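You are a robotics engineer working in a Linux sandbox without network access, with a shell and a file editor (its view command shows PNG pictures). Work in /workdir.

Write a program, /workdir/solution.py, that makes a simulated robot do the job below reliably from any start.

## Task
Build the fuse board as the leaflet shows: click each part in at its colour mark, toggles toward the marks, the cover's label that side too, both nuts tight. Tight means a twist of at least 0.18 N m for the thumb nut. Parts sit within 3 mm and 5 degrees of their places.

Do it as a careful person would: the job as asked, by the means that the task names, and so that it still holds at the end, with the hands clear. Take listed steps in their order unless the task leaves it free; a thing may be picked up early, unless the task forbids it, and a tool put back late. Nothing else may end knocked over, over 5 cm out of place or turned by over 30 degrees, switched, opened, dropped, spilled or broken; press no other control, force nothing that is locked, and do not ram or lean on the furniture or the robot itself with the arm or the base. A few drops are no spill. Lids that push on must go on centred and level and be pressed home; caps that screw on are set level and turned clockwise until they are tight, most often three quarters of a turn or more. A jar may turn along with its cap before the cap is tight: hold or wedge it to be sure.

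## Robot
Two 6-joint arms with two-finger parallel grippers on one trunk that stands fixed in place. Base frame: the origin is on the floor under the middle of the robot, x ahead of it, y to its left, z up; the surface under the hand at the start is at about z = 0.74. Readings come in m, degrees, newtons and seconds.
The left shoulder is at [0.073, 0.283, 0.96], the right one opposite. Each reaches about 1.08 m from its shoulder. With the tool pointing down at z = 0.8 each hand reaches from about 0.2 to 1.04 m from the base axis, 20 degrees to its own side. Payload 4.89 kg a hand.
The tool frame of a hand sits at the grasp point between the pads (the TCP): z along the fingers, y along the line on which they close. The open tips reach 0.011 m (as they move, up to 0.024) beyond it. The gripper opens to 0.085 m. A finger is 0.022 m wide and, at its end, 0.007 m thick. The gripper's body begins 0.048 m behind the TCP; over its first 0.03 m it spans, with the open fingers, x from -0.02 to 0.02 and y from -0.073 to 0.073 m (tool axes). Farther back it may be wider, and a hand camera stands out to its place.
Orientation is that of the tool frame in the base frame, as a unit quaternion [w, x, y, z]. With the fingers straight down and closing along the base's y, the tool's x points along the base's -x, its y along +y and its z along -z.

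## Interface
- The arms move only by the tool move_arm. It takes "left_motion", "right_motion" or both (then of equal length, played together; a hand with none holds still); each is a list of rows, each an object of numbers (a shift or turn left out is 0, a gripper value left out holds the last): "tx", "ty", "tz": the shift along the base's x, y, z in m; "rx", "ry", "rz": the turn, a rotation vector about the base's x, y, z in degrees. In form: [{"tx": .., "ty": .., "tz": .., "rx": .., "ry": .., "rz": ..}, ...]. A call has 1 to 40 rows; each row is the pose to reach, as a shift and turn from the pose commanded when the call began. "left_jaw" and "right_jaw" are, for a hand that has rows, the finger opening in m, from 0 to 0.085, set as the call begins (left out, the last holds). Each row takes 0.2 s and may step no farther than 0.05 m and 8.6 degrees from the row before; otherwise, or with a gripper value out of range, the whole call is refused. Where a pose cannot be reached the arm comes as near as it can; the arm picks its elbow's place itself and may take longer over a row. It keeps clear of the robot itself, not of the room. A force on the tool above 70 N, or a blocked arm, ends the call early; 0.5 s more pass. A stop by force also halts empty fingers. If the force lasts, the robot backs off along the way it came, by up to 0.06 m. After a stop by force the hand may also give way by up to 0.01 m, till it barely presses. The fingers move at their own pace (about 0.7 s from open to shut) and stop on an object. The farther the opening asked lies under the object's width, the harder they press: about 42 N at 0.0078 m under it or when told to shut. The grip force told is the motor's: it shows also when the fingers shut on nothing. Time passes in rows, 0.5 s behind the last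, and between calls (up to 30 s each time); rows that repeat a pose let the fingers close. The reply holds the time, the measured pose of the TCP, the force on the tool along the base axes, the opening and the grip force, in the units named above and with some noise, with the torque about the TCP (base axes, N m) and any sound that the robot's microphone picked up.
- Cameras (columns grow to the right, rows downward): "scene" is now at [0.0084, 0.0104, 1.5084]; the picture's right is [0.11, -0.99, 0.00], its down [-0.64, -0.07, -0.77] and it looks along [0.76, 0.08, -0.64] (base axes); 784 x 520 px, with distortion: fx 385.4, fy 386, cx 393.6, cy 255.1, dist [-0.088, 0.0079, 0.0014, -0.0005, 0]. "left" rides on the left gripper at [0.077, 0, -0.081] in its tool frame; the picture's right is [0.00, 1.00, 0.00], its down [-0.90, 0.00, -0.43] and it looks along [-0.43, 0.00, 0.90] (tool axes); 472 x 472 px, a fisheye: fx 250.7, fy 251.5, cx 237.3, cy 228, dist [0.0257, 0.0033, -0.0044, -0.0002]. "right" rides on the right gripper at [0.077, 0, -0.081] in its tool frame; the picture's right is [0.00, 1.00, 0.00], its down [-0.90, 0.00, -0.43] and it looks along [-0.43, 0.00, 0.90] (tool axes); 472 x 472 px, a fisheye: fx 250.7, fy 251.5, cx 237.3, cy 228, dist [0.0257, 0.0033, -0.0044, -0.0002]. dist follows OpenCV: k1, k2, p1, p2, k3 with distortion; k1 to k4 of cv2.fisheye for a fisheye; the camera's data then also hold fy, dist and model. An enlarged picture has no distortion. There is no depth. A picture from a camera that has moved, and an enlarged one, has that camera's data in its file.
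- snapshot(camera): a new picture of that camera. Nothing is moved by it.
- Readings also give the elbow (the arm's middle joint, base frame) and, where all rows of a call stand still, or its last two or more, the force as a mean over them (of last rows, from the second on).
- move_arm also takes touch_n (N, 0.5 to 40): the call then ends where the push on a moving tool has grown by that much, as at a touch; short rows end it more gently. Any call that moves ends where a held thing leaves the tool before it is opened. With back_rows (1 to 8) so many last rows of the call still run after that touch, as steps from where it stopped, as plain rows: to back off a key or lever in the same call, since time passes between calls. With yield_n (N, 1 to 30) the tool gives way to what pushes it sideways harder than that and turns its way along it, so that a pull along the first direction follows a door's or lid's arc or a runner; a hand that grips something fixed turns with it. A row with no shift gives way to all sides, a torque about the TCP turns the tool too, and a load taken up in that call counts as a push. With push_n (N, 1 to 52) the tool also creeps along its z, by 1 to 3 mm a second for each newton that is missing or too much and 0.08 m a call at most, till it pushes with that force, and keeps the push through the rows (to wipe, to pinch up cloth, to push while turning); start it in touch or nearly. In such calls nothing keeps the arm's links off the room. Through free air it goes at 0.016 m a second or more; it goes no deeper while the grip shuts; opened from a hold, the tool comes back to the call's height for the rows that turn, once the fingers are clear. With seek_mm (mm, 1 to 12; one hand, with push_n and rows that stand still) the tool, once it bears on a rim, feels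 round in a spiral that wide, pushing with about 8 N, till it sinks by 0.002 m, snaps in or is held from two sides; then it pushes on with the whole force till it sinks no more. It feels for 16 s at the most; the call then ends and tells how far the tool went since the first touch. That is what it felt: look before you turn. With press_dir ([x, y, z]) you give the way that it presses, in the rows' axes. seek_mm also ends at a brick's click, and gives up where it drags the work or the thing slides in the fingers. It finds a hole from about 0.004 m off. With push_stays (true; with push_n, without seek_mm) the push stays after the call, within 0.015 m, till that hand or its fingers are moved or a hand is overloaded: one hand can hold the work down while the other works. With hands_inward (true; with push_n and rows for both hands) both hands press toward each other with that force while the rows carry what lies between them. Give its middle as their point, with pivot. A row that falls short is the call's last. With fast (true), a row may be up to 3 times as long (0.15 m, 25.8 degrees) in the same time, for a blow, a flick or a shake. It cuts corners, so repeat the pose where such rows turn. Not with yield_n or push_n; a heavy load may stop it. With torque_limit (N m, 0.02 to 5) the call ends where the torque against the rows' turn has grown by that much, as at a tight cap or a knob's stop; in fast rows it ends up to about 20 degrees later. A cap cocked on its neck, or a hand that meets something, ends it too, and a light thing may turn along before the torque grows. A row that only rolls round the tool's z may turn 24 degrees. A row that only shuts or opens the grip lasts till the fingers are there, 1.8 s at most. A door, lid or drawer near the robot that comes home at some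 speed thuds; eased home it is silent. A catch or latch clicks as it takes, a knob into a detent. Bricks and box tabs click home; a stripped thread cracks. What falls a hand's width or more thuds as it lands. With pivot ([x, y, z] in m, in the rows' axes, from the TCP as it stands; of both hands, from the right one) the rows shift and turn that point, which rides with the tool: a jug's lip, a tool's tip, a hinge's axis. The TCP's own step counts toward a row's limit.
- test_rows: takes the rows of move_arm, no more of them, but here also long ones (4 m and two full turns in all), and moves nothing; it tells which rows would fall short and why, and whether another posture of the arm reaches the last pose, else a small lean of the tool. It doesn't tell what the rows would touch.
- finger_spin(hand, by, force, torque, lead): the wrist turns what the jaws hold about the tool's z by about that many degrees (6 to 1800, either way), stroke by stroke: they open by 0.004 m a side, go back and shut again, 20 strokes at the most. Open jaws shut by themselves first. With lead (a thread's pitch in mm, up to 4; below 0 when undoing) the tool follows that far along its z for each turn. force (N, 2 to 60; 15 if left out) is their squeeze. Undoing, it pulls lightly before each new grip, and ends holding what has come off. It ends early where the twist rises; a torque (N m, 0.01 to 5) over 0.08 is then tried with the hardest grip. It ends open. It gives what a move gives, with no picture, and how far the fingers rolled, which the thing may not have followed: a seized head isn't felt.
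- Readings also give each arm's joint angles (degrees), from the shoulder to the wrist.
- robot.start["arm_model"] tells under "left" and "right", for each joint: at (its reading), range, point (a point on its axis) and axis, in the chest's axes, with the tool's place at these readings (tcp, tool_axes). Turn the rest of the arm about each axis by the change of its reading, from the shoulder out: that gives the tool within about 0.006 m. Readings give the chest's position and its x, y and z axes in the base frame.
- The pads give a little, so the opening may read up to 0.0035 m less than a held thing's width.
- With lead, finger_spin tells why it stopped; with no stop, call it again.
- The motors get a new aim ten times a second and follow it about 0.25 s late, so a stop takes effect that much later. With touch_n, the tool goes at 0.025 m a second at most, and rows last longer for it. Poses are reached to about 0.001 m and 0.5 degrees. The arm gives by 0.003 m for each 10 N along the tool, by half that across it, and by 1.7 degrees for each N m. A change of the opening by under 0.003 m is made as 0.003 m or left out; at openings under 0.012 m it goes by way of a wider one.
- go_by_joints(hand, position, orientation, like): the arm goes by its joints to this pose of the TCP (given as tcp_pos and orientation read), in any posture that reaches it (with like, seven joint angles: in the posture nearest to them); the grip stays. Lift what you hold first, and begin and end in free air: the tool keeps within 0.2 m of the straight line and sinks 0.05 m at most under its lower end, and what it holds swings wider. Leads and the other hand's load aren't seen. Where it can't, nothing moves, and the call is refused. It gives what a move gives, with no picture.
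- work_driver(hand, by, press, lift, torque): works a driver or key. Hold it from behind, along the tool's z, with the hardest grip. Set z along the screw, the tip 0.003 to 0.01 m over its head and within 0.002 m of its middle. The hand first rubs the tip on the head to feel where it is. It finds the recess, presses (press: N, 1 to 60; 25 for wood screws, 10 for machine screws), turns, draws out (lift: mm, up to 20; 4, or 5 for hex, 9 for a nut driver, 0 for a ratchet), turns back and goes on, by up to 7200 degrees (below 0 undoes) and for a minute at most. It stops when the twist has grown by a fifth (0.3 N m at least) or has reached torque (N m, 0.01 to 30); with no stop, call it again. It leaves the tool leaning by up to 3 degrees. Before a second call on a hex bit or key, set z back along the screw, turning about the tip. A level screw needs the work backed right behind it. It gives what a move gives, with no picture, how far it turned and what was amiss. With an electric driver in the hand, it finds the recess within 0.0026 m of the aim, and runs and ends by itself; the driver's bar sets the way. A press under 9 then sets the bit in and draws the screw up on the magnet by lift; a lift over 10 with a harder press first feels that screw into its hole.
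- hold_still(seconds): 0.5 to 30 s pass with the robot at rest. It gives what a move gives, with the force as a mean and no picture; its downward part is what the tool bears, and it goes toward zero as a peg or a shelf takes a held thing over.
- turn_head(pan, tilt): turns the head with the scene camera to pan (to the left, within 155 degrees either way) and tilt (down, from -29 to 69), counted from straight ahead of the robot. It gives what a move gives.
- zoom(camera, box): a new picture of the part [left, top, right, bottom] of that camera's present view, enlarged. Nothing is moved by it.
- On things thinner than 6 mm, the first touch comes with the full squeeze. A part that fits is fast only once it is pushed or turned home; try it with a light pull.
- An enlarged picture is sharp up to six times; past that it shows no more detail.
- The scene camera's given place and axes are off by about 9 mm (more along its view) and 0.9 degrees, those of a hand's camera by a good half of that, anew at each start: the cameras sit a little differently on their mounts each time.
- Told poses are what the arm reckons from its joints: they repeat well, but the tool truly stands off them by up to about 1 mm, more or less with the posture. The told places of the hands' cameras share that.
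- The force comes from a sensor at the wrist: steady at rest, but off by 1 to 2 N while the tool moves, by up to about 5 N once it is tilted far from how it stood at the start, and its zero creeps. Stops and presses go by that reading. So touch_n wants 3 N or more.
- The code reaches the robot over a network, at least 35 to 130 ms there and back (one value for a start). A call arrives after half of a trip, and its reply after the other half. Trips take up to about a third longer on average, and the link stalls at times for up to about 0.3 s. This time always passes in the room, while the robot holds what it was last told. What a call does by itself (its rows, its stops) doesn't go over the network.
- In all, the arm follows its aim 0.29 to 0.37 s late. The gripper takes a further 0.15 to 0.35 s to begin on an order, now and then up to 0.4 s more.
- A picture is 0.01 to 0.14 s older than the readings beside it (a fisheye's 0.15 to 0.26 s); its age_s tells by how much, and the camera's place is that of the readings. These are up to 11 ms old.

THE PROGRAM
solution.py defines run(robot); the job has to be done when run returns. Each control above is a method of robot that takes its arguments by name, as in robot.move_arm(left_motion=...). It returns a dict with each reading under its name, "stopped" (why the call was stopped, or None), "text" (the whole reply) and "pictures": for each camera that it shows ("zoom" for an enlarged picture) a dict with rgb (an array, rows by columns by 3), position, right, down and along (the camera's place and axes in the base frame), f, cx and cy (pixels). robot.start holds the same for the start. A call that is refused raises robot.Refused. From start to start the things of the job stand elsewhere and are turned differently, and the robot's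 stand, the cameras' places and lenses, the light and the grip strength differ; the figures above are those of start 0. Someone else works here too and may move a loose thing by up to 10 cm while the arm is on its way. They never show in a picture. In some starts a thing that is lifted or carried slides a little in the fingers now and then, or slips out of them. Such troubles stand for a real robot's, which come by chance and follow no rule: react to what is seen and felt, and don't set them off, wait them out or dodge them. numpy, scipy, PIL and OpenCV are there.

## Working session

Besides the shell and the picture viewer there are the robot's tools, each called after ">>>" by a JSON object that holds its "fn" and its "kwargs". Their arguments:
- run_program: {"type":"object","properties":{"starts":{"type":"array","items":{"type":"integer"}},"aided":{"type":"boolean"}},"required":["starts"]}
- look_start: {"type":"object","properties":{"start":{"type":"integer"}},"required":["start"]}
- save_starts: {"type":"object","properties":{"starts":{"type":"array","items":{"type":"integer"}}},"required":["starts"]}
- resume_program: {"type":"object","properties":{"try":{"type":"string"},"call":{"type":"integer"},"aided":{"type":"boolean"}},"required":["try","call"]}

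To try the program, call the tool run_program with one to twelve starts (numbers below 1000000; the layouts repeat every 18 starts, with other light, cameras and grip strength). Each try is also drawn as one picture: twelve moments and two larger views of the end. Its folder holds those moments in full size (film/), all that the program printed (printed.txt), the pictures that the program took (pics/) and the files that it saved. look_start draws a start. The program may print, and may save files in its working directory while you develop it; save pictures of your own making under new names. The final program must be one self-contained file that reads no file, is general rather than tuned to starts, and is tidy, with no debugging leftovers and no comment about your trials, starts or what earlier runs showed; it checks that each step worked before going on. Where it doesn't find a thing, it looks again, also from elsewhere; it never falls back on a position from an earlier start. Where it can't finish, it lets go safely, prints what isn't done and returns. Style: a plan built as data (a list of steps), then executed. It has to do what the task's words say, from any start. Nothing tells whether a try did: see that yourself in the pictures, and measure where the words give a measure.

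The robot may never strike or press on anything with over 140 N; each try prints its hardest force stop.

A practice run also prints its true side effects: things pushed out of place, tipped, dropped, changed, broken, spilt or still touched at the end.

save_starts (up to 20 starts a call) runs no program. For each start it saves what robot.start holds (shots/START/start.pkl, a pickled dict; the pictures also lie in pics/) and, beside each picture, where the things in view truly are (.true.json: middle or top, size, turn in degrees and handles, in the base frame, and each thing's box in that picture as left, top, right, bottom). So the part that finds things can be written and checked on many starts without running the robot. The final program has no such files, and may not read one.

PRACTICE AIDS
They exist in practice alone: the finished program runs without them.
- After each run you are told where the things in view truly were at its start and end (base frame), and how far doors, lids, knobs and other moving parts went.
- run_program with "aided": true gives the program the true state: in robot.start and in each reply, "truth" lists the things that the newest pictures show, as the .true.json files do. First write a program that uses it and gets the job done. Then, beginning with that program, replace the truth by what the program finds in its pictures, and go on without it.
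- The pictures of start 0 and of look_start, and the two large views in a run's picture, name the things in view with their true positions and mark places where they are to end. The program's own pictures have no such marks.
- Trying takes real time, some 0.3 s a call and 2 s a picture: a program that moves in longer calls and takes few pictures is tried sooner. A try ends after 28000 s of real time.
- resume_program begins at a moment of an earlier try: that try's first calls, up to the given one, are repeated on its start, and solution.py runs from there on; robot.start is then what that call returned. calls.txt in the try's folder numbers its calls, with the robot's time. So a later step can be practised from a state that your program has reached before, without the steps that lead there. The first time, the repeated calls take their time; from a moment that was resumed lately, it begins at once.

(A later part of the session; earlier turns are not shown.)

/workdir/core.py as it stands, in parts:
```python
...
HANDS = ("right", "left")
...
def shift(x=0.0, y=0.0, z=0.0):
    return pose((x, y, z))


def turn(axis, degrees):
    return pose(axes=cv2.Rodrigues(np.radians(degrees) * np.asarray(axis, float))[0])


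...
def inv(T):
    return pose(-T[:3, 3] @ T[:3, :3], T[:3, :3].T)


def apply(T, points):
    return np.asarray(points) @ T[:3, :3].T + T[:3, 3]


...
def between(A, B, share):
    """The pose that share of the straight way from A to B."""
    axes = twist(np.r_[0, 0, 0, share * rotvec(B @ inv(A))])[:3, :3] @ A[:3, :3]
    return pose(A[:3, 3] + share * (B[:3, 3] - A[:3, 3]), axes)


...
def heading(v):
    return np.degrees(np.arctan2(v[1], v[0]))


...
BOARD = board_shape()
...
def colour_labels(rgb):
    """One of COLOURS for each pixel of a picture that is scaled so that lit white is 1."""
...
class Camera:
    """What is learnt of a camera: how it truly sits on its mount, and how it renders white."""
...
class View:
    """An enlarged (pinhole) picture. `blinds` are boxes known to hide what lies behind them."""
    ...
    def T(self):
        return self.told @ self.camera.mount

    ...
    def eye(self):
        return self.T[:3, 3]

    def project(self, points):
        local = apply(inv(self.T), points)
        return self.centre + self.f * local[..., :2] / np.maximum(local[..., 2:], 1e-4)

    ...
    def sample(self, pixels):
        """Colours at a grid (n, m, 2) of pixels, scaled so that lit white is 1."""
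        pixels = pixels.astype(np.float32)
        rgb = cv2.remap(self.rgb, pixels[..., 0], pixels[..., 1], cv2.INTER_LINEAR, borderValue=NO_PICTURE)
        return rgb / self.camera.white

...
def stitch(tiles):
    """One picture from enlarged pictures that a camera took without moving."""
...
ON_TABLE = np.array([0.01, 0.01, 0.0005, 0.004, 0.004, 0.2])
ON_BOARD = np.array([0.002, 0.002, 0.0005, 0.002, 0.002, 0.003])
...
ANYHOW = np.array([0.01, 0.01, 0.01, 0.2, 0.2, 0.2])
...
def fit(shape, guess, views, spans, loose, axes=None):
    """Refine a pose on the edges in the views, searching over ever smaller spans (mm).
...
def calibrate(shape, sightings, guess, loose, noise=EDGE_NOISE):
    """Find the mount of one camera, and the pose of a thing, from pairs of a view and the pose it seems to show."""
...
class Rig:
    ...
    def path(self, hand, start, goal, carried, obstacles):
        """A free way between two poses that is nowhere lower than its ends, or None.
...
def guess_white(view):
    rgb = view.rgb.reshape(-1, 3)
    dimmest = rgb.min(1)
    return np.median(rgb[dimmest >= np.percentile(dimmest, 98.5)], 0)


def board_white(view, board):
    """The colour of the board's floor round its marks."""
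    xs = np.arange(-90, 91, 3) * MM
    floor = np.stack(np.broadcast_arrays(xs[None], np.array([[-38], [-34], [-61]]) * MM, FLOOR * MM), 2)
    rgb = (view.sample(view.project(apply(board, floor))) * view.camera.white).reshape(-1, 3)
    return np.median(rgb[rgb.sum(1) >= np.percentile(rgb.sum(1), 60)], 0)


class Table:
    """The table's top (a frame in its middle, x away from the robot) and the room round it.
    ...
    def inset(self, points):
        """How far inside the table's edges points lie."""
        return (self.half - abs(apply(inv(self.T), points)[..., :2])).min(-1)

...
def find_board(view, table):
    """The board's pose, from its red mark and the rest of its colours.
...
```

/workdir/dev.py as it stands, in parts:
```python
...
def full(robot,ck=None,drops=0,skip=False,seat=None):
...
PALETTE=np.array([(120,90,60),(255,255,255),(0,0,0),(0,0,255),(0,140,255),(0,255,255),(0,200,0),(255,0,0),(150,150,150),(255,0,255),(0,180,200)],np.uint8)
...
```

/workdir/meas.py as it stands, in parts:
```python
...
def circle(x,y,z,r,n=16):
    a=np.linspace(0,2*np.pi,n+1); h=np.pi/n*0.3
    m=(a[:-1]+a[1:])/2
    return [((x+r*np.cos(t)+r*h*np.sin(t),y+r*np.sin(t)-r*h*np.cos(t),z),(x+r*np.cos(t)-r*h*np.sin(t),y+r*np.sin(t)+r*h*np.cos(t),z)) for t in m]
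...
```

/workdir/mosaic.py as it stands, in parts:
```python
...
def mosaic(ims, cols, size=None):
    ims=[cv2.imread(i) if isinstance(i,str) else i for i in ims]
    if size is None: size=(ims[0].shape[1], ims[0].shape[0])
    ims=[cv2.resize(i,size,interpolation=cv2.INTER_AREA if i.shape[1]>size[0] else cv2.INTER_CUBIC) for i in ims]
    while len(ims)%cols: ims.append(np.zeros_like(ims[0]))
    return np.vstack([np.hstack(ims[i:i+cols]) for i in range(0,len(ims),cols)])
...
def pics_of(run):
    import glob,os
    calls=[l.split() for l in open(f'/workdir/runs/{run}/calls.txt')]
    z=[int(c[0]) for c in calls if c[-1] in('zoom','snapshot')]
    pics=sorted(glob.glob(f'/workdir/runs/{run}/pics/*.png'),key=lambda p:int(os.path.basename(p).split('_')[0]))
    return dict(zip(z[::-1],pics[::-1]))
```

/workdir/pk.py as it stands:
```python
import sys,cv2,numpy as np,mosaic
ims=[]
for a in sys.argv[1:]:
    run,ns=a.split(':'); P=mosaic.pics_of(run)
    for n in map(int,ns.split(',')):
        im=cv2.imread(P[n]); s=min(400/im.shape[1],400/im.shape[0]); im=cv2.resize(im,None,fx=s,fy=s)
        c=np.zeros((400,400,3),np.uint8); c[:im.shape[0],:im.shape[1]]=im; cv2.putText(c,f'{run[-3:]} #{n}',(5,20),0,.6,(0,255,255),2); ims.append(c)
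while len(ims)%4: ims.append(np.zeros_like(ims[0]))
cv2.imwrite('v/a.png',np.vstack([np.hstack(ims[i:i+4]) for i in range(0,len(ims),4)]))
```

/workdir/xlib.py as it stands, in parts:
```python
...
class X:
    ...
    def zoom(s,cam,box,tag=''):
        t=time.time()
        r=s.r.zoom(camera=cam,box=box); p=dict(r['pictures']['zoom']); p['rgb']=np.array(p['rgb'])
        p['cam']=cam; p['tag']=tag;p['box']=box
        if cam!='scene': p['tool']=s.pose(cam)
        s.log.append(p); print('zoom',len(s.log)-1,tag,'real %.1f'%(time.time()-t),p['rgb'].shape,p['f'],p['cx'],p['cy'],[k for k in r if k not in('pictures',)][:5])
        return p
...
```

```bash
cd /workdir && cat seq.py; python3 seq.py 028_start232 630 830 | fold -w 200; ls runs/028_start232 ; ls runs/028_start232/pics | sed -n '1,200p' | tr '\n' ' '; sed -n '636,645p' runs/028_start232/calls.txt | cut -c1-300
```

```text
"""compact call sequence of a run, with the camera place of each look"""
import sys,json,glob,re,numpy as np,mosaic
run=sys.argv[1]; P=mosaic.pics_of(run); out=[]; prev=None
for l in open(f'/workdir/runs/{run}/calls.txt'):
    n,t,_,name=l.split()[:4]; n=int(n)
    if len(sys.argv)>2 and not int(sys.argv[2])<=n<=int(sys.argv[3]): continue
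    if name=='zoom':
        if prev!='zoom':
            p=json.load(open(P[n][:-3]+'json'))['position']; out.append(f' [{n}:{"S" if p[2]>1.4 else "H" if p[2]>1.05 else "%.2f,%.2f"%tuple(p[:2])}]')
    else: out.append('.' if name=='move_arm' else name[0].upper())
    prev=name
print(''.join(out))
..... [635:0.67,0.17]. [640:0.47,0.30].. [643:H].. [651:H]. [658:H].. [666:H]. [673:H]. [680:S]. [687:H]. [694:0.41,0.22]. [696:0.38,0.15]. [698:0.38,-0.03]. [700:0.40,0.05].. [703:0.64,0.36]. [705:0.
46,0.36]. [707:0.55,0.21]. [709:0.53,0.28].. [712:H]. [719:0.77,-0.11]. [721:0.59,-0.11]. [723:0.68,0.05]. [725:0.67,-0.06]. [727:0.72,-0.46]. [729:0.78,-0.48]. [731:0.76,-0.48]. [733:0.79,-0.51]. [73
5:H].. [743:0.74,0.14]. [745:0.55,0.14]. [747:0.65,-0.02]. [749:H].. [752:0.80,0.16]. [754:0.62,0.16]. [756:0.71,0.01]. [758:H]. [760:H]. [767:H]. [774:0.74,0.24]. [776:0.55,0.33]. [778:0.55,0.24].. [
781:H]. [783:S]. [790:0.43,-0.57]. [792:0.32,-0.54]. [794:0.32,-0.39]. [796:0.47,-0.42].. [799:0.41,0.71]. [801:0.32,0.56]. [803:0.51,0.56]..... [809:H].. [817:H]. [824:H].
calls.txt
film
film.png
pics
printed.txt
solution.py
000_left.json 000_left.png 000_right.json 000_right.png 000_scene.json 000_scene.png 005_scene.json 005_scene.png 006_zoom.json 006_zoom.png 007_zoom.json 007_zoom.png 008_zoom.json 008_zoom.png 009_zoom.json 009_zoom.png 010_zoom.json 010_zoom.png 011_zoom.json 011_zoom.png 012_zoom.json 012_zoom.png 015_zoom.json 015_zoom.png 016_zoom.json 016_zoom.png 017_zoom.json 017_zoom.png 018_zoom.json 018_zoom.png 020_zoom.json 020_zoom.png 021_zoom.json 021_zoom.png 022_zoom.json 022_zoom.png 023_zoom.json 023_zoom.png 026_zoom.json 026_zoom.png 027_zoom.json 027_zoom.png 028_zoom.json 028_zoom.png 029_zoom.json 029_zoom.png 031_zoom.json 031_zoom.png 032_zoom.json 032_zoom.png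 033_zoom.json 033_zoom.png 034_zoom.json 034_zoom.png 037_zoom.json 037_zoom.png 038_zoom.json 038_zoom.png 039_zoom.json 039_zoom.png 040_zoom.json 040_zoom.png 042_zoom.json 042_zoom.png 043_zoom.json 043_zoom.png 044_zoom.json 044_zoom.png 045_zoom.json 045_zoom.png 050_zoom.json 050_zoom.png 051_zoom.json 051_zoom.png 052_zoom.json 052_zoom.png 053_zoom.json 053_zoom.png 055_zoom.json 055_zoom.png 056_zoom.json 056_zoom.png 057_zoom.json 057_zoom.png 058_zoom.json 058_zoom.png 061_zoom.json 061_zoom.png 062_zoom.json 062_zoom.png 063_zoom.json 063_zoom.png 064_zoom.json 064_zoom.png 066_zoom.json 066_zoom.png 067_zoom.json 067_zoom.png 068_zoom.json 068_zoom.png 069_zoom.json 069_zoom.png 072_zoom.json 072_zoom.png 073_zoom.json 073_zoom.png 074_zoom.json 074_zoom.png 075_zoom.json 075_zoom.png 077_zoom.json 077_zoom.png 078_zoom.json 078_zoom.png 079_zoom.json 079_zoom.png 080_zoom.json 080_zoom.png 083_zoom.json 083_zoom.png 084_zoom.json 084_zoom.png 085_zoom.json 085_zoom.png 086_zoom.json 086_zoom.png 087_zoom.json 087_zoom.png 088_zoom.json 088_zoom.png 090_zoom.json 090_zoom.png 091_zoom.json 091_zoom.png 092_zoom.json 092_zoom.png 093_zoom.json 093_zoom.png 094_zoom.json 094_zoom.png 095_zoom.json 095_zoom.png 098_zoom.json 098_zoom.png 099_zoom.json 099_zoom.png 1001_zoom.json 1001_zoom.png 1003_zoom.json 1003_zoom.png 1005_zoom.json 1005_zoom.png 1008_zoom.json 1008_zoom.png 100_zoom.json 100_zoom.png 1010_zoom.json 1010_zoom.png 1011_zoom.json 1011_zoom.png 1012_zoom.json 1012_zoom.png 1013_zoom.json 1013_zoom.png 1014_zoom.json 1014_zoom.png 1015_zoom.json 1015_zoom.png 1017_zoom.json 1017_zoom.png 1019_zoom.json 1019_zoom.png 101_zoom.json 101_zoom.png 1021_zoom.json 1021_zoom.png 1023_zoom.json 1023_zoom.png 1026_zoom.json 1026_zoom.png 1028_zoom.json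 1028_zoom.png 102_zoom.json 102_zoom.png 1030_zoom.json 1030_zoom.png 1036_zoom.json 1036_zoom.png 1037_zoom.json 1037_zoom.png 1038_zoom.json 1038_zoom.png 1039_zoom.json 1039_zoom.png 103_zoom.json 103_zoom.png 1040_zoom.json 1040_zoom.png 1041_zoom.json 1041_zoom.png 636 1038.4 s zoom
637 1038.5 s zoom
638 1038.6 s zoom
639 1043.4 s move_arm
640 1043.5 s zoom
641 1044.5 s move_arm
642 1047.5 s move_arm
643 1047.5 s zoom
644 1047.6 s zoom
645 1047.7 s zoom
```

```bash
cd /workdir && sed -n 120,200p dev.py
```

```text
        r=om(shape,T,view); n=LOG['robot'].n; who=sys._getframe(1).f_code.co_name
        print(f"   fit {who} #{n} d{dpose(T,r.T)} sup{r.support:.2f} n{r.count} col{np.round(colour_match(shape,r.T,view)[:2],2)} f{view.f:.0f}")
        cv2.imwrite(f'f{n:04}_{who}.jpg',overlay(view,shape,r.T)); return r
    core.find_moved=fm
    oc=Job.choose
    def ch(s,step):
        try: return oc(s,step)
        except Setback:
            s.rig.state.pop('pictures',None); save((s,PLAN.index(step) if 0 else step.kind),s.rig,f'g{LOG["robot"].n:04}.pkl'); raise
    Job.choose=ch
    def fb(s):
        robot=LOG['robot']; T=s.board['scene']; ob(s)
        if s.board['scene'] is not T: print('BOARD MOVED',dpose(T,s.board['scene']))
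    os_=Bench.survey
    def sv(s):
        robot=LOG['robot']; v=robot.verbose; robot.verbose=False; n=robot.n
        try: os_(s)
        finally: robot.verbose=v
        print(f' survey #{n}-{robot.n} missing',[k.name for k in s.missing()],'askew',[t.kind.name for t in s.loose if t.askew])
    core.find_anyhow=pe; Bench.find_askew=fa; Bench.find_board_again=fb; Bench.survey=sv
def inject(job,chance,seed):
    rng=np.random.default_rng(seed); ob=Job.bring; done=set()
    def bring(s,step,seat,gap):
        key=id(step)
        if key not in done:
            done.add(key)
            if rng.random()<chance:
                hand=s.load.hand; B=s.bench.board[hand]; a=rng.uniform(0,2*np.pi); r=rng.uniform(0,.12); d=r*np.array([np.cos(a),np.sin(a),0])
                goal=s.bench.over(hand,s.tool_for(B@seat),s.load_boxes())
                s.bench.travel(hand,shift(*d)@goal,s.load_boxes())
                s.rig.follow(hand,[shift(*d*.7)@goal],step=.01,rest=3,**{hand+'_jaw':min(s.load.opening+.012,WIDEST)})
                s.load=None; s.carry=None
                raise Setback(f'INJECTED drop at {apply(inv(B),apply(B@seat,[0,0,0])+d)[:2].round(3)}')
        return ob(s,step,seat,gap)
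    Job.bring=bring
def full(robot,ck=None,drops=0,skip=False,seat=None):
    import traceback
    robot,job,extra=begin(robot,ck); spy_hunts()
    if seat is not None: inject_seat(job,seat)
    if drops: inject(job,drops,int(abs(robot.start['left_tcp_pos'][0]*1e5+robot.start['pictures']['scene']['f']*1e3)))
    try:
        if not ck:
            robot.verbose=False; job.prepare(); robot.verbose=True
            print('SURVEY',[k.name for k in job.bench.missing()],versus(job.bench.loose,list(robot.truth.values()))); ckpt(job,'learnt',i=0)
        for i,step in list(enumerate(PLAN))[extra.get('i',0):]:
            print('STEP',i,step.kind.name)
            try: job.perform(step)
            except GiveUp as e:
                if not skip: raise
                print('GIVEUP',e); job.empty_hands(step); job.bench.wanted.remove(step.kind)
                L=[t for t in job.bench.loose if t.kind is step.kind]
                if len(L)>job.bench.wanted.count(step.kind): job.bench.wanted.append(step.kind)
            ckpt(job,f'done {i}',i=i+1)
        job.finish(step)
        print('ALLDONE')
    except Exception: print('EXC',traceback.format_exc())
    hush()
def last_ckpt(run,n):
    import glob
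    f=[p for p in sorted(glob.glob(f'/workdir/runs/{run}/ck*.pkl')) if int(p[-8:-4])<=n][-1]
    job=pickle.load(open(f,'rb'))[0]; upgrade(job.bench); return job
def upgrade(b):
    t=b.table
    if not hasattr(t,'backdrop'):
        sheet=pose(t.leaflet.centre[0],t.leaflet.axes[0])@shift(-.05,0,-.15); w=t.LEAFLET_WIDTH/2
        t.leaflet,t.backdrop=(Boxes.from_mm([(6,100,-w,w,low,300)]).at(sheet) for low in (0,45))
        t.room=Boxes.join([t.room[:3],t.leaflet])
    x,y=t.half/MM; t.top=Boxes.from_mm([(5-x,x-5,5-y,y-5,-40,0)]).at(t.T); b.doubtful=[]
    if b.rig:
        for k,c in b.rig.cameras.items(): c.name=k
    left=list(b.wanted); A=BOARD; done=[]
    for step in PLAN[::-1]:
        if step.kind in left: left.remove(step.kind)
        else: done.append(step)
    b.assembly=BOARD
    for step in done[::-1]: b.assembly=b.assembly.holding(step.kind.shape,step.seat)
    return b
def views_of(run,a,b,job):
    """stitched views of calls a..b: (last call, camera, view)"""
    import json,mosaic
    P=mosaic.pics_of(run); groups=[]
```

```bash
cd /workdir && sed -n 200,240p dev.py; python3 seq.py 028_start232 0 130 | fold -w 200; python3 pk.py 028_start232:640,703,705,707,709,673,674,675
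```

```text
    P=mosaic.pics_of(run); groups=[]
    for n in range(a,b+1):
        if n in P and 'zoom' in P[n]:
            d=json.load(open(P[n][:-3]+'json')); d['rgb']=cv2.imread(P[n])[...,::-1]
            if groups and groups[-1][-1][0]==n-1 and np.allclose(groups[-1][-1][1]['position'],d['position'],atol=1e-3): groups[-1].append((n,d))
            else: groups.append([(n,d)])
    import re
    hands={int(m[1]):m[2] for m in re.finditer(r'  #(\d+) t\S+ r\d+ move_arm (\w+)',open(f'/workdir/runs/{run}/printed.txt').read())}
    out=[]
    for g in groups:
        d=g[0][1]; cam='scene' if d['position'][2]>1.4 else hands.get(g[0][0]-1) or HANDS[bool(apply(inv(job.bench.table.T),d['position'])[1]>0)]
        blinds=Boxes.join([]) if cam=='scene' else gripper_boxes(.085).at(told_camera_pose(d)@inv(job.rig.perch[cam]))
        out.append((g[-1][0],cam,View(stitch([d for _,d in g]),job.rig.cameras[cam],blinds)))
    return out
PALETTE=np.array([(120,90,60),(255,255,255),(0,0,0),(0,0,255),(0,140,255),(0,255,255),(0,200,0),(255,0,0),(150,150,150),(255,0,255),(0,180,200)],np.uint8)
def draw_boxes(im,view,boxes,colour=(0,255,0)):
    for c in view.project(boxes.corners()).reshape(-1,8,2):
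        for i in range(8):
            for bit in (1,2,4):
                if not i&bit: cv2.line(im,tuple(np.int32(np.clip(c[i],-9e3,9e3)).tolist()),tuple(np.int32(np.clip(c[i|bit],-9e3,9e3)).tolist()),colour,1)
    return im
def inject_seat(job,seed):
    """let go just over the seat, or forget the sign"""
    ob,oi=Job.bring,Job.inspect; done=set(); idx={id(s):i for i,s in enumerate(PLAN)}
    def mode(step):
        i=idx[id(step)]
        if i>=13: return 1+(i+seed)%2
        return (i+seed)%4
    def bring(s,step,seat,gap):
        ob(s,step,seat,gap)
        if mode(step)==1 and id(step) not in done:
            done.add(id(step)); s.release(); s.carry=None
            raise Setback('INJECTED let go over seat')
    def inspect(s,hand,step,seat):
        if mode(step)==2 and id(step) not in done:
            done.add(id(step)); s.rig.signs=''; print('INJECTED no sign')
        return oi(s,hand,step,seat)
    Job.bring,Job.inspect=bring,inspect
..TS [5:S]. [13:0.76,0.02]. [18:0.64,-0.08]. [23:0.62,-0.02]. [28:0.50,0.06]. [33:0.62,0.17]. [38:0.63,0.09].. [44:0.76,0.13]. [49:0.63,0.22]. [54:0.58,0.13]. [59:0.52,0.03]. [64:0.67,-0.03]. [69:0.66
,0.08]. [74:S]. [81:H]. [88:H].. [96:H]. [103:H]. [110:S]. [117:0.62,-0.10]..... [123:0.45,0.19]...... [130:0.48,0.15]
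```

View /workdir/v/a.png

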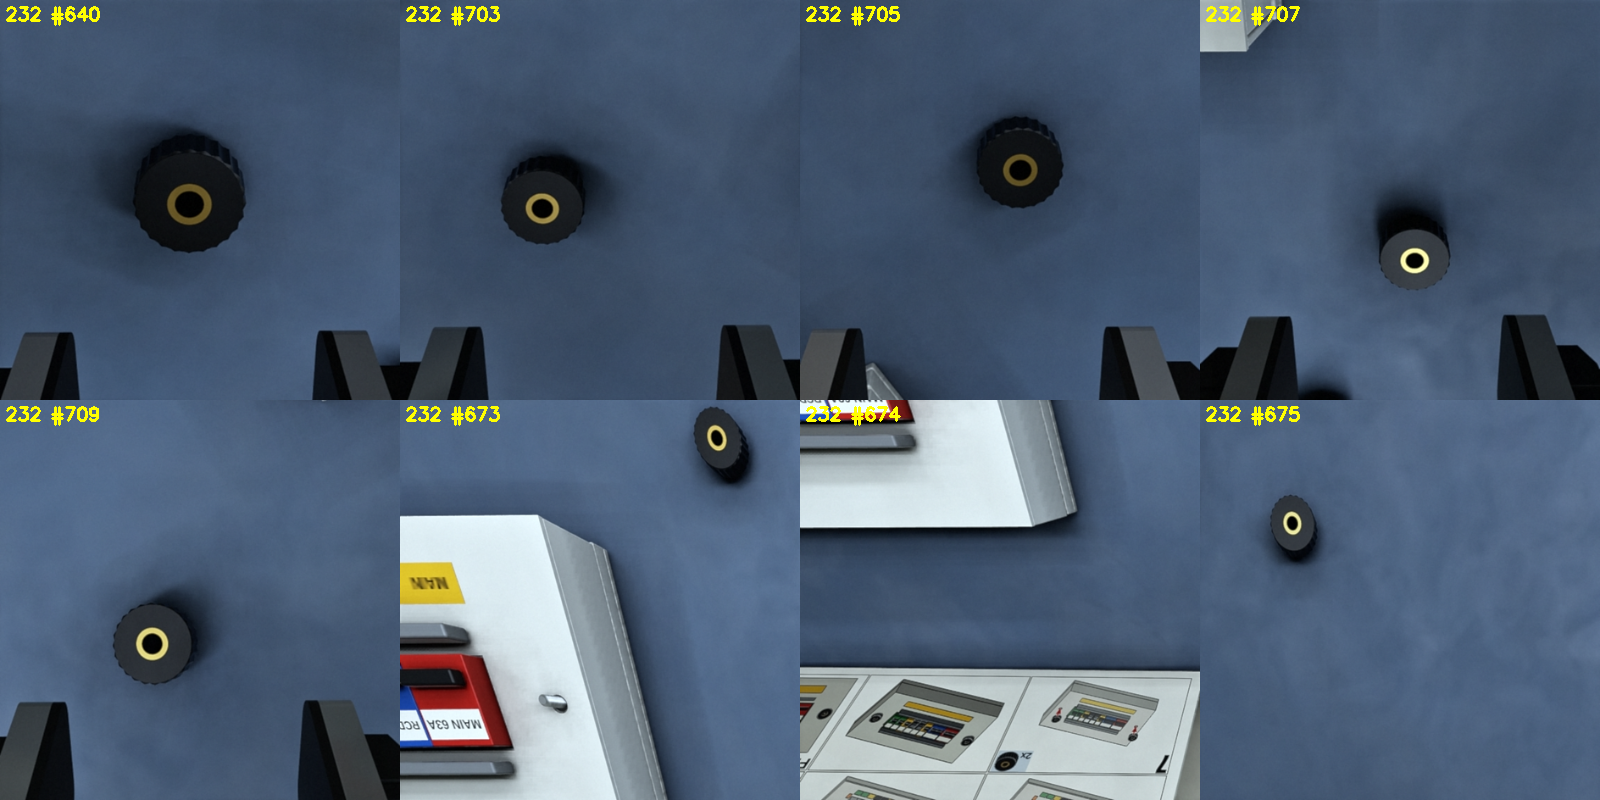

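```bash
cd /workdir && cat > t41.py <<'EOF'
from dev import *
import json,glob,time,mosaic,sys
def groups_of(run,a,b):
    P=mosaic.pics_of(run); groups=[]
    for n in range(a,b+1):
        if n in P and 'zoom' in P[n]:
            d=json.load(open(P[n][:-3]+'json')); d['path']=P[n]
            if groups and groups[-1][-1][0]==n-1 and np.allclose(groups[-1][-1][1]['position'],d['position'],atol=1e-3): groups[-1].append((n,d))
            else: groups.append([(n,d)])
    return groups
def mk(g,cam):
    return View(stitch([dict(d,rgb=cv2.imread(d['path'])[...,::-1]) for _,d in g]),cam)
def rebuild(run):
    G=groups_of(run,0,130)
    scene,left,right=Camera('scene'),Camera('left'),Camera('right')
    wide=mk(G[0][:1],scene); scene.white=guess_white(wide); table=Table(wide,.74)
    board={}
    for cam,gs in ((right,G[1:7]),(left,G[7:13])):
        S=[]
        for g in gs:
            v=mk(g,cam)
            if cam.white is None: cam.white=guess_white(v)
            try: T=find_board(v,table)
            except Setback as e: continue
            f=fit(BOARD,T,[v],(2,1.5,1),ANYHOW); S.append((v,f.T))
        cam.white=np.median([board_white(v,T) for v,T in S],0)
        level = shift(*S[0][1][:3, 3]) @ turn(Z, heading(S[0][1][:, 0]))
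        board[cam.name]=calibrate(BOARD,S,level,ON_TABLE*(2,2,20,.5,.5,1)).T
    board['scene']=between(board['right'],board['left'],.5); v=mk(G[13],scene)
    seen=find_board(v,table); scene.white=board_white(v,seen); calibrate(BOARD,[(v,seen)],board['scene'],ON_BOARD/10,noise=.006)
    table=Table(wide,board['scene'][2,3])
    return dict(scene=scene,left=left,right=right),table,board
if __name__=='__main__':
    run=sys.argv[1]
    r=rebuild(run); pickle.dump(r,open(f'v/cal_{run}.pkl','wb'))
    print({k:c.white for k,c in r[0].items()},r[2]['scene'][:3,3])
EOF
time python3 t41.py 028_start232
cat > t42.py <<'EOF'
from t41 import *
run='028_start232'
cams,table,board=pickle.load(open(f'v/cal_{run}.pkl','rb'))
ims=[]
for n in (640,703,705,707,709,673,675):
    g=groups_of(run,n,n)[0]; v=mk(g,cams['left'])
    lab=colour_labels(v.rgb/v.camera.white)
    a=cv2.resize(v.rgb[...,::-1].astype(np.uint8),(300,300)); b=cv2.resize(PALETTE[lab],(300,300),interpolation=0)
    ims.append(np.vstack([a,b]))
    for c in ((.543,.33,.756),(.581,.413,.756)):
        p=v.project(np.array(c)+np.array([(.009,0,0),(0,.009,0),(-.009,0,0),(0,-.009,0),(.03,0,-.016)]))
        if (p>0).all() and (p<v.size).all():
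            rgb=v.sample(p[None]); print(n,(rgb*v.camera.white).round()[0].tolist(),cv2.cvtColor(rgb.astype(np.float32),cv2.COLOR_RGB2HSV)[0].round(2).tolist())
cv2.imwrite('v/a.png',np.hstack(ims))
EOF
python3 t42.py
```

```text
{'scene': array([191.4899, 189.4498, 186.2695], dtype=float32), 'left': array([185.1919, 197.918 , 202.7916], dtype=float32), 'right': array([189.4374, 182.5748, 176.5538], dtype=float32)} [0.6708 0.0997 0.7396]
640 [[11.0, 14.0, 15.0], [13.0, 16.0, 19.0], [18.0, 20.0, 24.0], [14.0, 15.0, 19.0], [52.0, 71.0, 93.0]] [[203.8699951171875, 0.17000000178813934, 0.07000000029802322], [221.32000732421875, 0.20999999344348907, 0.09000000357627869], [223.6300048828125, 0.1899999976158142, 0.11999999731779099], [230.64999389648438, 0.2199999988079071, 0.09000000357627869], [214.8800048828125, 0.3799999952316284, 0.46000000834465027]]
703 [[25.0, 28.0, 33.0], [22.0, 25.0, 28.0], [20.0, 24.0, 27.0], [23.0, 27.0, 30.0], [58.0, 74.0, 98.0]] [[222.07000732421875, 0.15000000596046448, 0.1599999964237213], [218.75, 0.1599999964237213, 0.14000000059604645], [211.1999969482422, 0.18000000715255737, 0.12999999523162842], [219.30999755859375, 0.15000000596046448, 0.15000000596046448], [217.25999450683594, 0.3499999940395355, 0.47999998927116394]]
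705 [[11.0, 14.0, 17.0], [13.0, 16.0, 18.0], [14.0, 18.0, 20.0], [12.0, 15.0, 18.0], [56.0, 74.0, 97.0]] [[208.1199951171875, 0.25999999046325684, 0.07999999821186066], [207.39999389648438, 0.2199999988079071, 0.09000000357627869], [202.0800018310547, 0.2199999988079071, 0.10000000149011612], [216.1199951171875, 0.25, 0.09000000357627869], [215.4199981689453, 0.3700000047683716, 0.47999998927116394]]
707 [[55.0, 60.0, 68.0], [59.0, 65.0, 71.0], [58.0, 64.0, 70.0], [58.0, 64.0, 71.0], [71.0, 90.0, 115.0]] [[229.5, 0.10000000149011612, 0.33000001311302185], [222.5500030517578, 0.10000000149011612, 0.3499999940395355], [223.97999572753906, 0.09000000357627869, 0.3499999940395355], [226.42999267578125, 0.10999999940395355, 0.3499999940395355], [216.74000549316406, 0.3199999928474426, 0.5699999928474426]]
709 [[43.0, 48.0, 53.0], [42.0, 47.0, 53.0], [43.0, 47.0, 54.0], [44.0, 48.0, 55.0], [81.0, 102.0, 131.0]] [[220.5500030517578, 0.10999999940395355, 0.25999999046325684], [223.72000122070312, 0.11999999731779099, 0.25999999046325684], [225.99000549316406, 0.12999999523162842, 0.27000001072883606], [226.72999572753906, 0.11999999731779099, 0.27000001072883606], [216.75, 0.3199999928474426, 0.6499999761581421]]
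673 [[43.0, 48.0, 54.0], [42.0, 47.0, 53.0], [38.0, 42.0, 48.0], [36.0, 41.0, 46.0], [82.0, 105.0, 134.0]] [[221.16000366210938, 0.11999999731779099, 0.27000001072883606], [226.38999938964844, 0.11999999731779099, 0.25999999046325684], [222.72999572753906, 0.12999999523162842, 0.23000000417232513], [219.5399932861328, 0.12999999523162842, 0.2199999988079071], [216.13999938964844, 0.33000001311302185, 0.6600000262260437]]
675 [[53.0, 59.0, 66.0], [51.0, 56.0, 63.0], [46.0, 51.0, 57.0], [49.0, 55.0, 61.0], [68.0, 88.0, 114.0]] [[219.61000061035156, 0.11999999731779099, 0.3199999928474426], [222.3800048828125, 0.11999999731779099, 0.3100000023841858], [221.00999450683594, 0.11999999731779099, 0.2800000011920929], [219.27000427246094, 0.11999999731779099, 0.30000001192092896], [216.94000244140625, 0.3400000035762787, 0.5600000023841858]]
real	0m5.419s
user	0m5.840s
sys	0m0.235s
```

View /workdir/v/a.png

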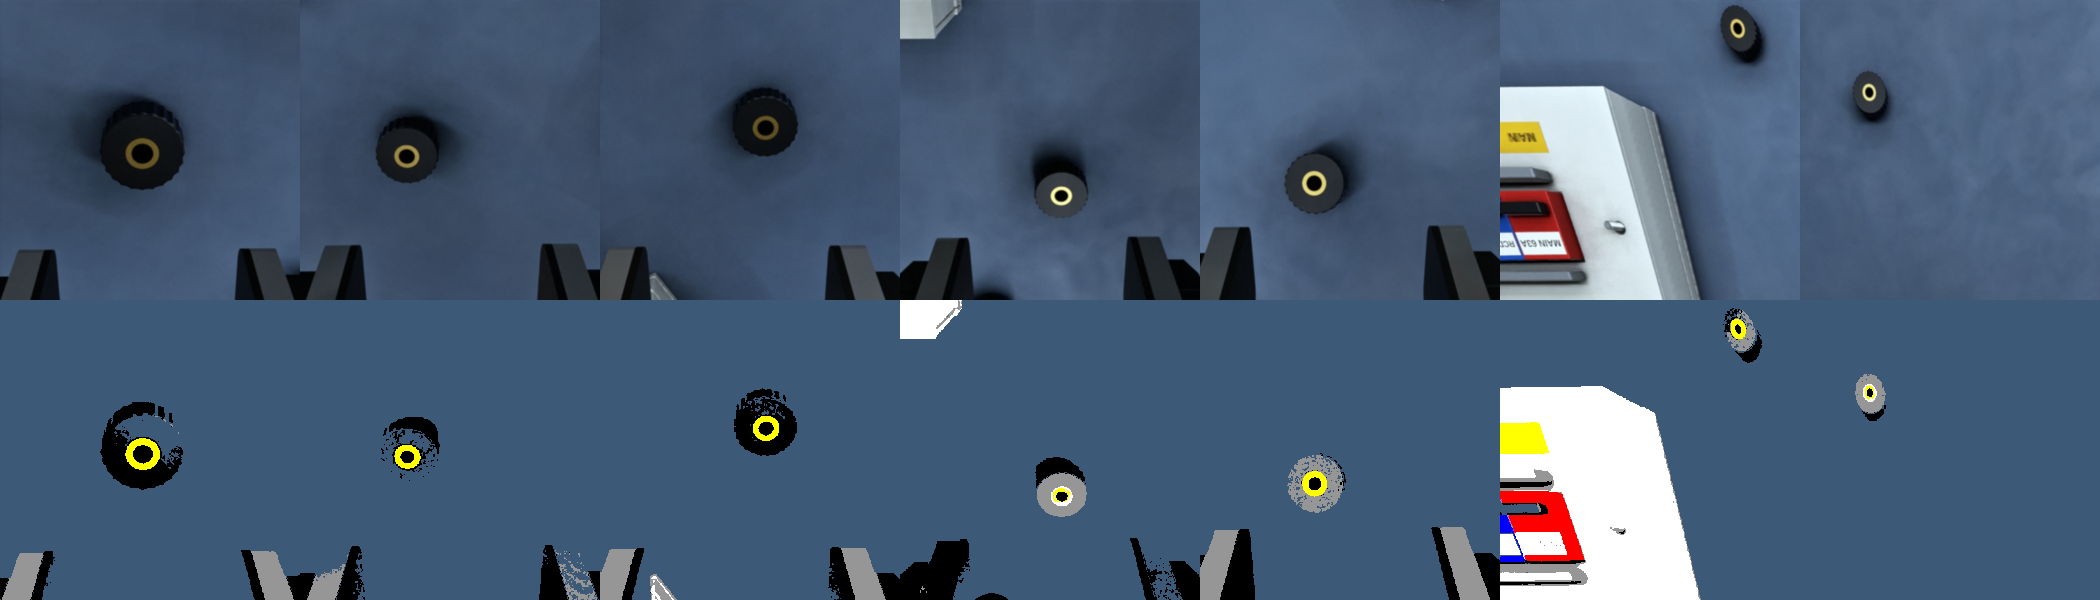

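```bash
cd /workdir && ls runs | tr '\n' ' '; nproc; free -g | head -2; cat > t43.py <<'EOF'
from t41 import *
import os
from multiprocessing import Pool
def job(run):
    try:
        if not os.path.exists(f'v/cal_{run}.pkl'): pickle.dump(rebuild(run),open(f'v/cal_{run}.pkl','wb'))
        return run,'ok'
    except Exception as e: return run,repr(e)[:60]
if __name__=='__main__':
    runs=[r for r in sorted(os.listdir('runs')) if r>='012' and len(glob.glob(f'runs/{r}/pics/*zoom.png'))>200]
    with Pool(4) as p:
        for r in p.imap(job,runs): print(r)
EOF
OMP_NUM_THREADS=1 timeout 560 python3 t43.py
```

```text
002_start0 003_start0 004_start0 005_start0 006_start10 006_start17 006_start3 006_start5 007_start0 007_start10 008_start0 008_start10 008_start13 008_start17 008_start5 008_start8 009_start0 010_start0 011_start0 012_start0 012_start1 012_start2 012_start4 013_start2 013_start4 013_start6 013_start7 013_start9 014_start9 015_start20 015_start22 015_start24 015_start29 015_start33 015_start34 016_start40 016_start47 016_start48 016_start51 016_start55 016_start57 017_start0 018_start101 018_start102 018_start104 018_start106 018_start116 018_start122 019_start116 020_start116 021_start116 022_start59 022_start62 022_start63 022_start66 022_start68 022_start71 023_start59 023_start68 023_start75 023_start82 024_start198 024_start199 024_start200 024_start201 024_start202 024_start203 025_start198 025_start202 026_start202 027_start204 027_start205 027_start207 027_start208 027_start211 027_start216 028_start213 028_start215 028_start221 028_start224 028_start227 028_start232 2
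               total        used        free      shared  buff/cache   available
Mem:               3           0           3           0           0           3
('012_start0', "Setback('no board in sight')")
('012_start1', "Setback('no board in sight')")
('012_start4', "Setback('no board in sight')")
('013_start2', "Setback('no board in sight')")
('013_start4', "Setback('no board in sight')")
('013_start6', "Setback('no board in sight')")
('013_start7', "Setback('no board in sight')")
('013_start9', "Setback('no board in sight')")
('015_start20', 'ok')
('015_start22', 'ok')
('015_start24', 'ok')
('015_start29', 'ok')
('015_start33', 'ok')
('015_start34', 'ok')
('016_start40', 'ok')
('016_start47', 'ok')
('016_start48', 'ok')
('016_start51', 'ok')
('016_start55', 'ok')
('016_start57', 'ok')
('018_start101', 'ok')
('018_start102', 'ok')
('018_start104', 'ok')
('018_start106', 'ok')
('018_start116', 'ok')
('018_start122', 'ok')
('022_start59', 'ok')
('022_start62', 'ok')
('022_start63', 'ok')
('022_start66', 'ok')
('022_start68', 'ok')
('022_start71', 'ok')
('023_start59', 'ok')
('023_start68', 'ok')
('023_start75', 'ok')
('023_start82', 'ok')
('024_start198', 'ok')
('024_start199', 'ok')
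('024_start200', 'ok')
('024_start201', 'ok')
('024_start202', 'ok')
('024_start203', 'ok')
('025_start198', 'ok')
('025_start202', 'ok')
('027_start204', 'ok')
('027_start205', 'ok')
('027_start207', 'ok')
('027_start208', 'ok')
('027_start211', 'ok')
('027_start216', 'ok')
('028_start213', 'ok')
('028_start215', 'ok')
('028_start221', 'ok')
('028_start224', 'ok')
('028_start227', 'ok')
('028_start232', 'ok')
```

```bash
cd /workdir && cat runs/028_start232/pics/640_zoom.json; echo; cat runs/028_start232/pics/803_zoom.json; echo; cat mosaic.py | head -30; ls shots | tr '\n' ' '
```

```text
{"position": [0.6711, -0.0882, 0.9374], "right": [-1.0, -0.0005, -0.0095], "down": [-0.0053, 0.8594, 0.5112], "along": [0.008, 0.5112, -0.8594], "f": 626.7, "cx": 455.0, "cy": -115.0, "age_s": 0.231}

import sys, cv2, numpy as np
def mosaic(ims, cols, size=None):
    ims=[cv2.imread(i) if isinstance(i,str) else i for i in ims]
    if size is None: size=(ims[0].shape[1], ims[0].shape[0])
    ims=[cv2.resize(i,size,interpolation=cv2.INTER_AREA if i.shape[1]>size[0] else cv2.INTER_CUBIC) for i in ims]
    while len(ims)%cols: ims.append(np.zeros_like(ims[0]))
    return np.vstack([np.hstack(ims[i:i+cols]) for i in range(0,len(ims),cols)])
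if __name__=='__main__':
    out,cols,w=sys.argv[1],int(sys.argv[2]),int(sys.argv[3])
    im=cv2.imread(sys.argv[4]); h=int(w*im.shape[0]/im.shape[1])
    cv2.imwrite(out,mosaic(sys.argv[4:],cols,(w,h)))
def pics_of(run):
    import glob,os
    calls=[l.split() for l in open(f'/workdir/runs/{run}/calls.txt')]
    z=[int(c[0]) for c in calls if c[-1] in('zoom','snapshot')]
    pics=sorted(glob.glob(f'/workdir/runs/{run}/pics/*.png'),key=lambda p:int(os.path.basename(p).split('_')[0]))
    return dict(zip(z[::-1],pics[::-1]))
0 1 10 11 12 13 14 15 16 17 2 3 4 5 6 7 8 9 cat: runs/028_start232/pics/803_zoom.json: No such file or directory
```

```bash
cd /workdir && cat > t44.py <<'EOF'
from t41 import *
import os
from multiprocessing import Pool
def job(run):
    cams,table,board=pickle.load(open(f'v/cal_{run}.pkl','rb'))
    P=mosaic.pics_of(run); out=[]; tabs=[]
    for n,p in sorted(P.items()):
        if 'zoom' not in p or n<12: continue
        d=json.load(open(p[:-3]+'json')); pos=np.array(d['position'])
        yy=apply(inv(table.T),pos)[1]
        if pos[2]>1.4: cam='scene'
        elif pos[2]>1.05: cam=HANDS[bool(yy>0)]
        elif abs(yy)>.22: cam=HANDS[bool(yy>0)]
        else: continue
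        rgb=cv2.GaussianBlur(cv2.imread(p)[...,::-1].astype(np.float32),(0,0),.8)/cams[cam].white
        hsv=cv2.cvtColor(np.ascontiguousarray(rgb,np.float32),cv2.COLOR_RGB2HSV)
        h,s,v=cv2.split(hsv)
        ring=((h>30)&(h<70)&(s>.25)&(v>.2)).astype(np.uint8)
        cs,hier=cv2.findContours(ring,cv2.RETR_CCOMP,cv2.CHAIN_APPROX_NONE)
        view=View(dict(d,rgb=np.zeros((*rgb.shape[:2],3),np.uint8)),cams[cam])
        for k,c in enumerate(cs):
            if hier[0][k][3]>=0 or hier[0][k][2]<0 or len(c)<16: continue
            (cx,cy),(a,b),ang=cv2.fitEllipse(c)
            ray=view.T[:3,:3]@np.r_[(np.array([cx,cy])-view.centre)/view.f,1]
            t=(table.z+.016-view.eye[2])/ray[2]; q=view.eye+t*ray
            size=np.sqrt(a*b)*t/view.f
            if not .0075<size<.0125 or table.inset(q)<.01 or (abs(apply(inv(board['scene']),q)[:2])<(.16,.1)).all(): continue
            an=np.linspace(0,2*np.pi,36,endpoint=False)
            def samp(rs,z):
                pts=np.array([[q+(r*np.cos(x),r*np.sin(x),z) for x in an] for r in rs]); px=view.project(pts).reshape(-1,2).round().astype(int)
                ok=((px>=0)&(px<view.size)).all(1); return hsv[px[ok,1],px[ok,0]]
            top,tab=samp((.007,.008,.009,.010,.011),0),samp((.02,.025,.03,.035),-.016)
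            if len(top)>100 and np.median(top[:,2])<.6: out.append((n,cam,top,tab))
    return run,out
if __name__=='__main__':
    runs=sorted(p[6:-4] for p in glob.glob('v/cal_*.pkl'))
    with Pool(2) as p: R=dict(p.map(job,runs,1))
    pickle.dump(R,open('v/nuts.pkl','wb'))
    print(sum(map(len,R.values())))
EOF
OMP_NUM_THREADS=1 timeout 570 python3 t44.py
```

```text
5961
```

```bash
cd /workdir && cat > t45.py <<'EOF'
import pickle,numpy as np,cv2
R=pickle.load(open('v/nuts.pkl','rb'))
W=800
def panel(sel,title):
    im=np.full((W,W,3),255,np.uint8)
    for run,L in R.items():
        for n,cam,top,tab in L:
            if not sel(cam): continue
            t=np.median(top,0); c=(0,0,255) if 190<t[0]<250 else (200,200,255)
            cv2.circle(im,(int(t[2]*W),int(W-t[1]/.7*W)),2,c,-1)
            tab=tab[(tab[:,0]>190)&(tab[:,0]<250)&(tab[:,1]>.08)]
            if len(tab)>60:
                t=np.median(tab,0); cv2.circle(im,(int(t[2]*W),int(W-t[1]/.7*W)),2,(255,100,0),-1)
    for f,c in ((lambda v:.13+0*v,(0,0,0)),(lambda v:.08+.025/v,(0,160,0))):
        v=np.linspace(.05,1,100); cv2.polylines(im,[np.int32(np.c_[v*W,W-f(v)/.7*W])],False,c,1)
    for k in range(1,10): cv2.putText(im,f'{k/10}',(int(k/10*W),W-5),0,.4,(0,0,0)); cv2.putText(im,f'{k/10}',(2,int(W-k/7*W)),0,.4,(0,0,0))
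    cv2.putText(im,title,(300,20),0,.6,(0,0,0)); return im
cv2.imwrite('v/a.png',np.hstack([panel(lambda c:c!='scene','hands: saturation over value'),panel(lambda c:c=='scene','scene')]))
print({r[4:]:len(L) for r,L in R.items()})
EOF
python3 t45.py
```

```text
{'start20': 187, 'start22': 284, 'start24': 433, 'start29': 434, 'start33': 423, 'start34': 261, 'start40': 17, 'start47': 33, 'start48': 43, 'start51': 59, 'start55': 59, 'start57': 27, 'start101': 84, 'start102': 29, 'start104': 29, 'start106': 93, 'start116': 28, 'start122': 97, 'start59': 114, 'start62': 38, 'start63': 166, 'start66': 268, 'start68': 319, 'start71': 97, 'start75': 127, 'start82': 103, 'start198': 273, 'start199': 23, 'start200': 81, 'start201': 12, 'start202': 546, 'start203': 19, 'start204': 31, 'start205': 59, 'start207': 57, 'start208': 38, 'start211': 19, 'start216': 13, 'start213': 43, 'start215': 26, 'start221': 24, 'start224': 28, 'start227': 69, 'start232': 294}
```

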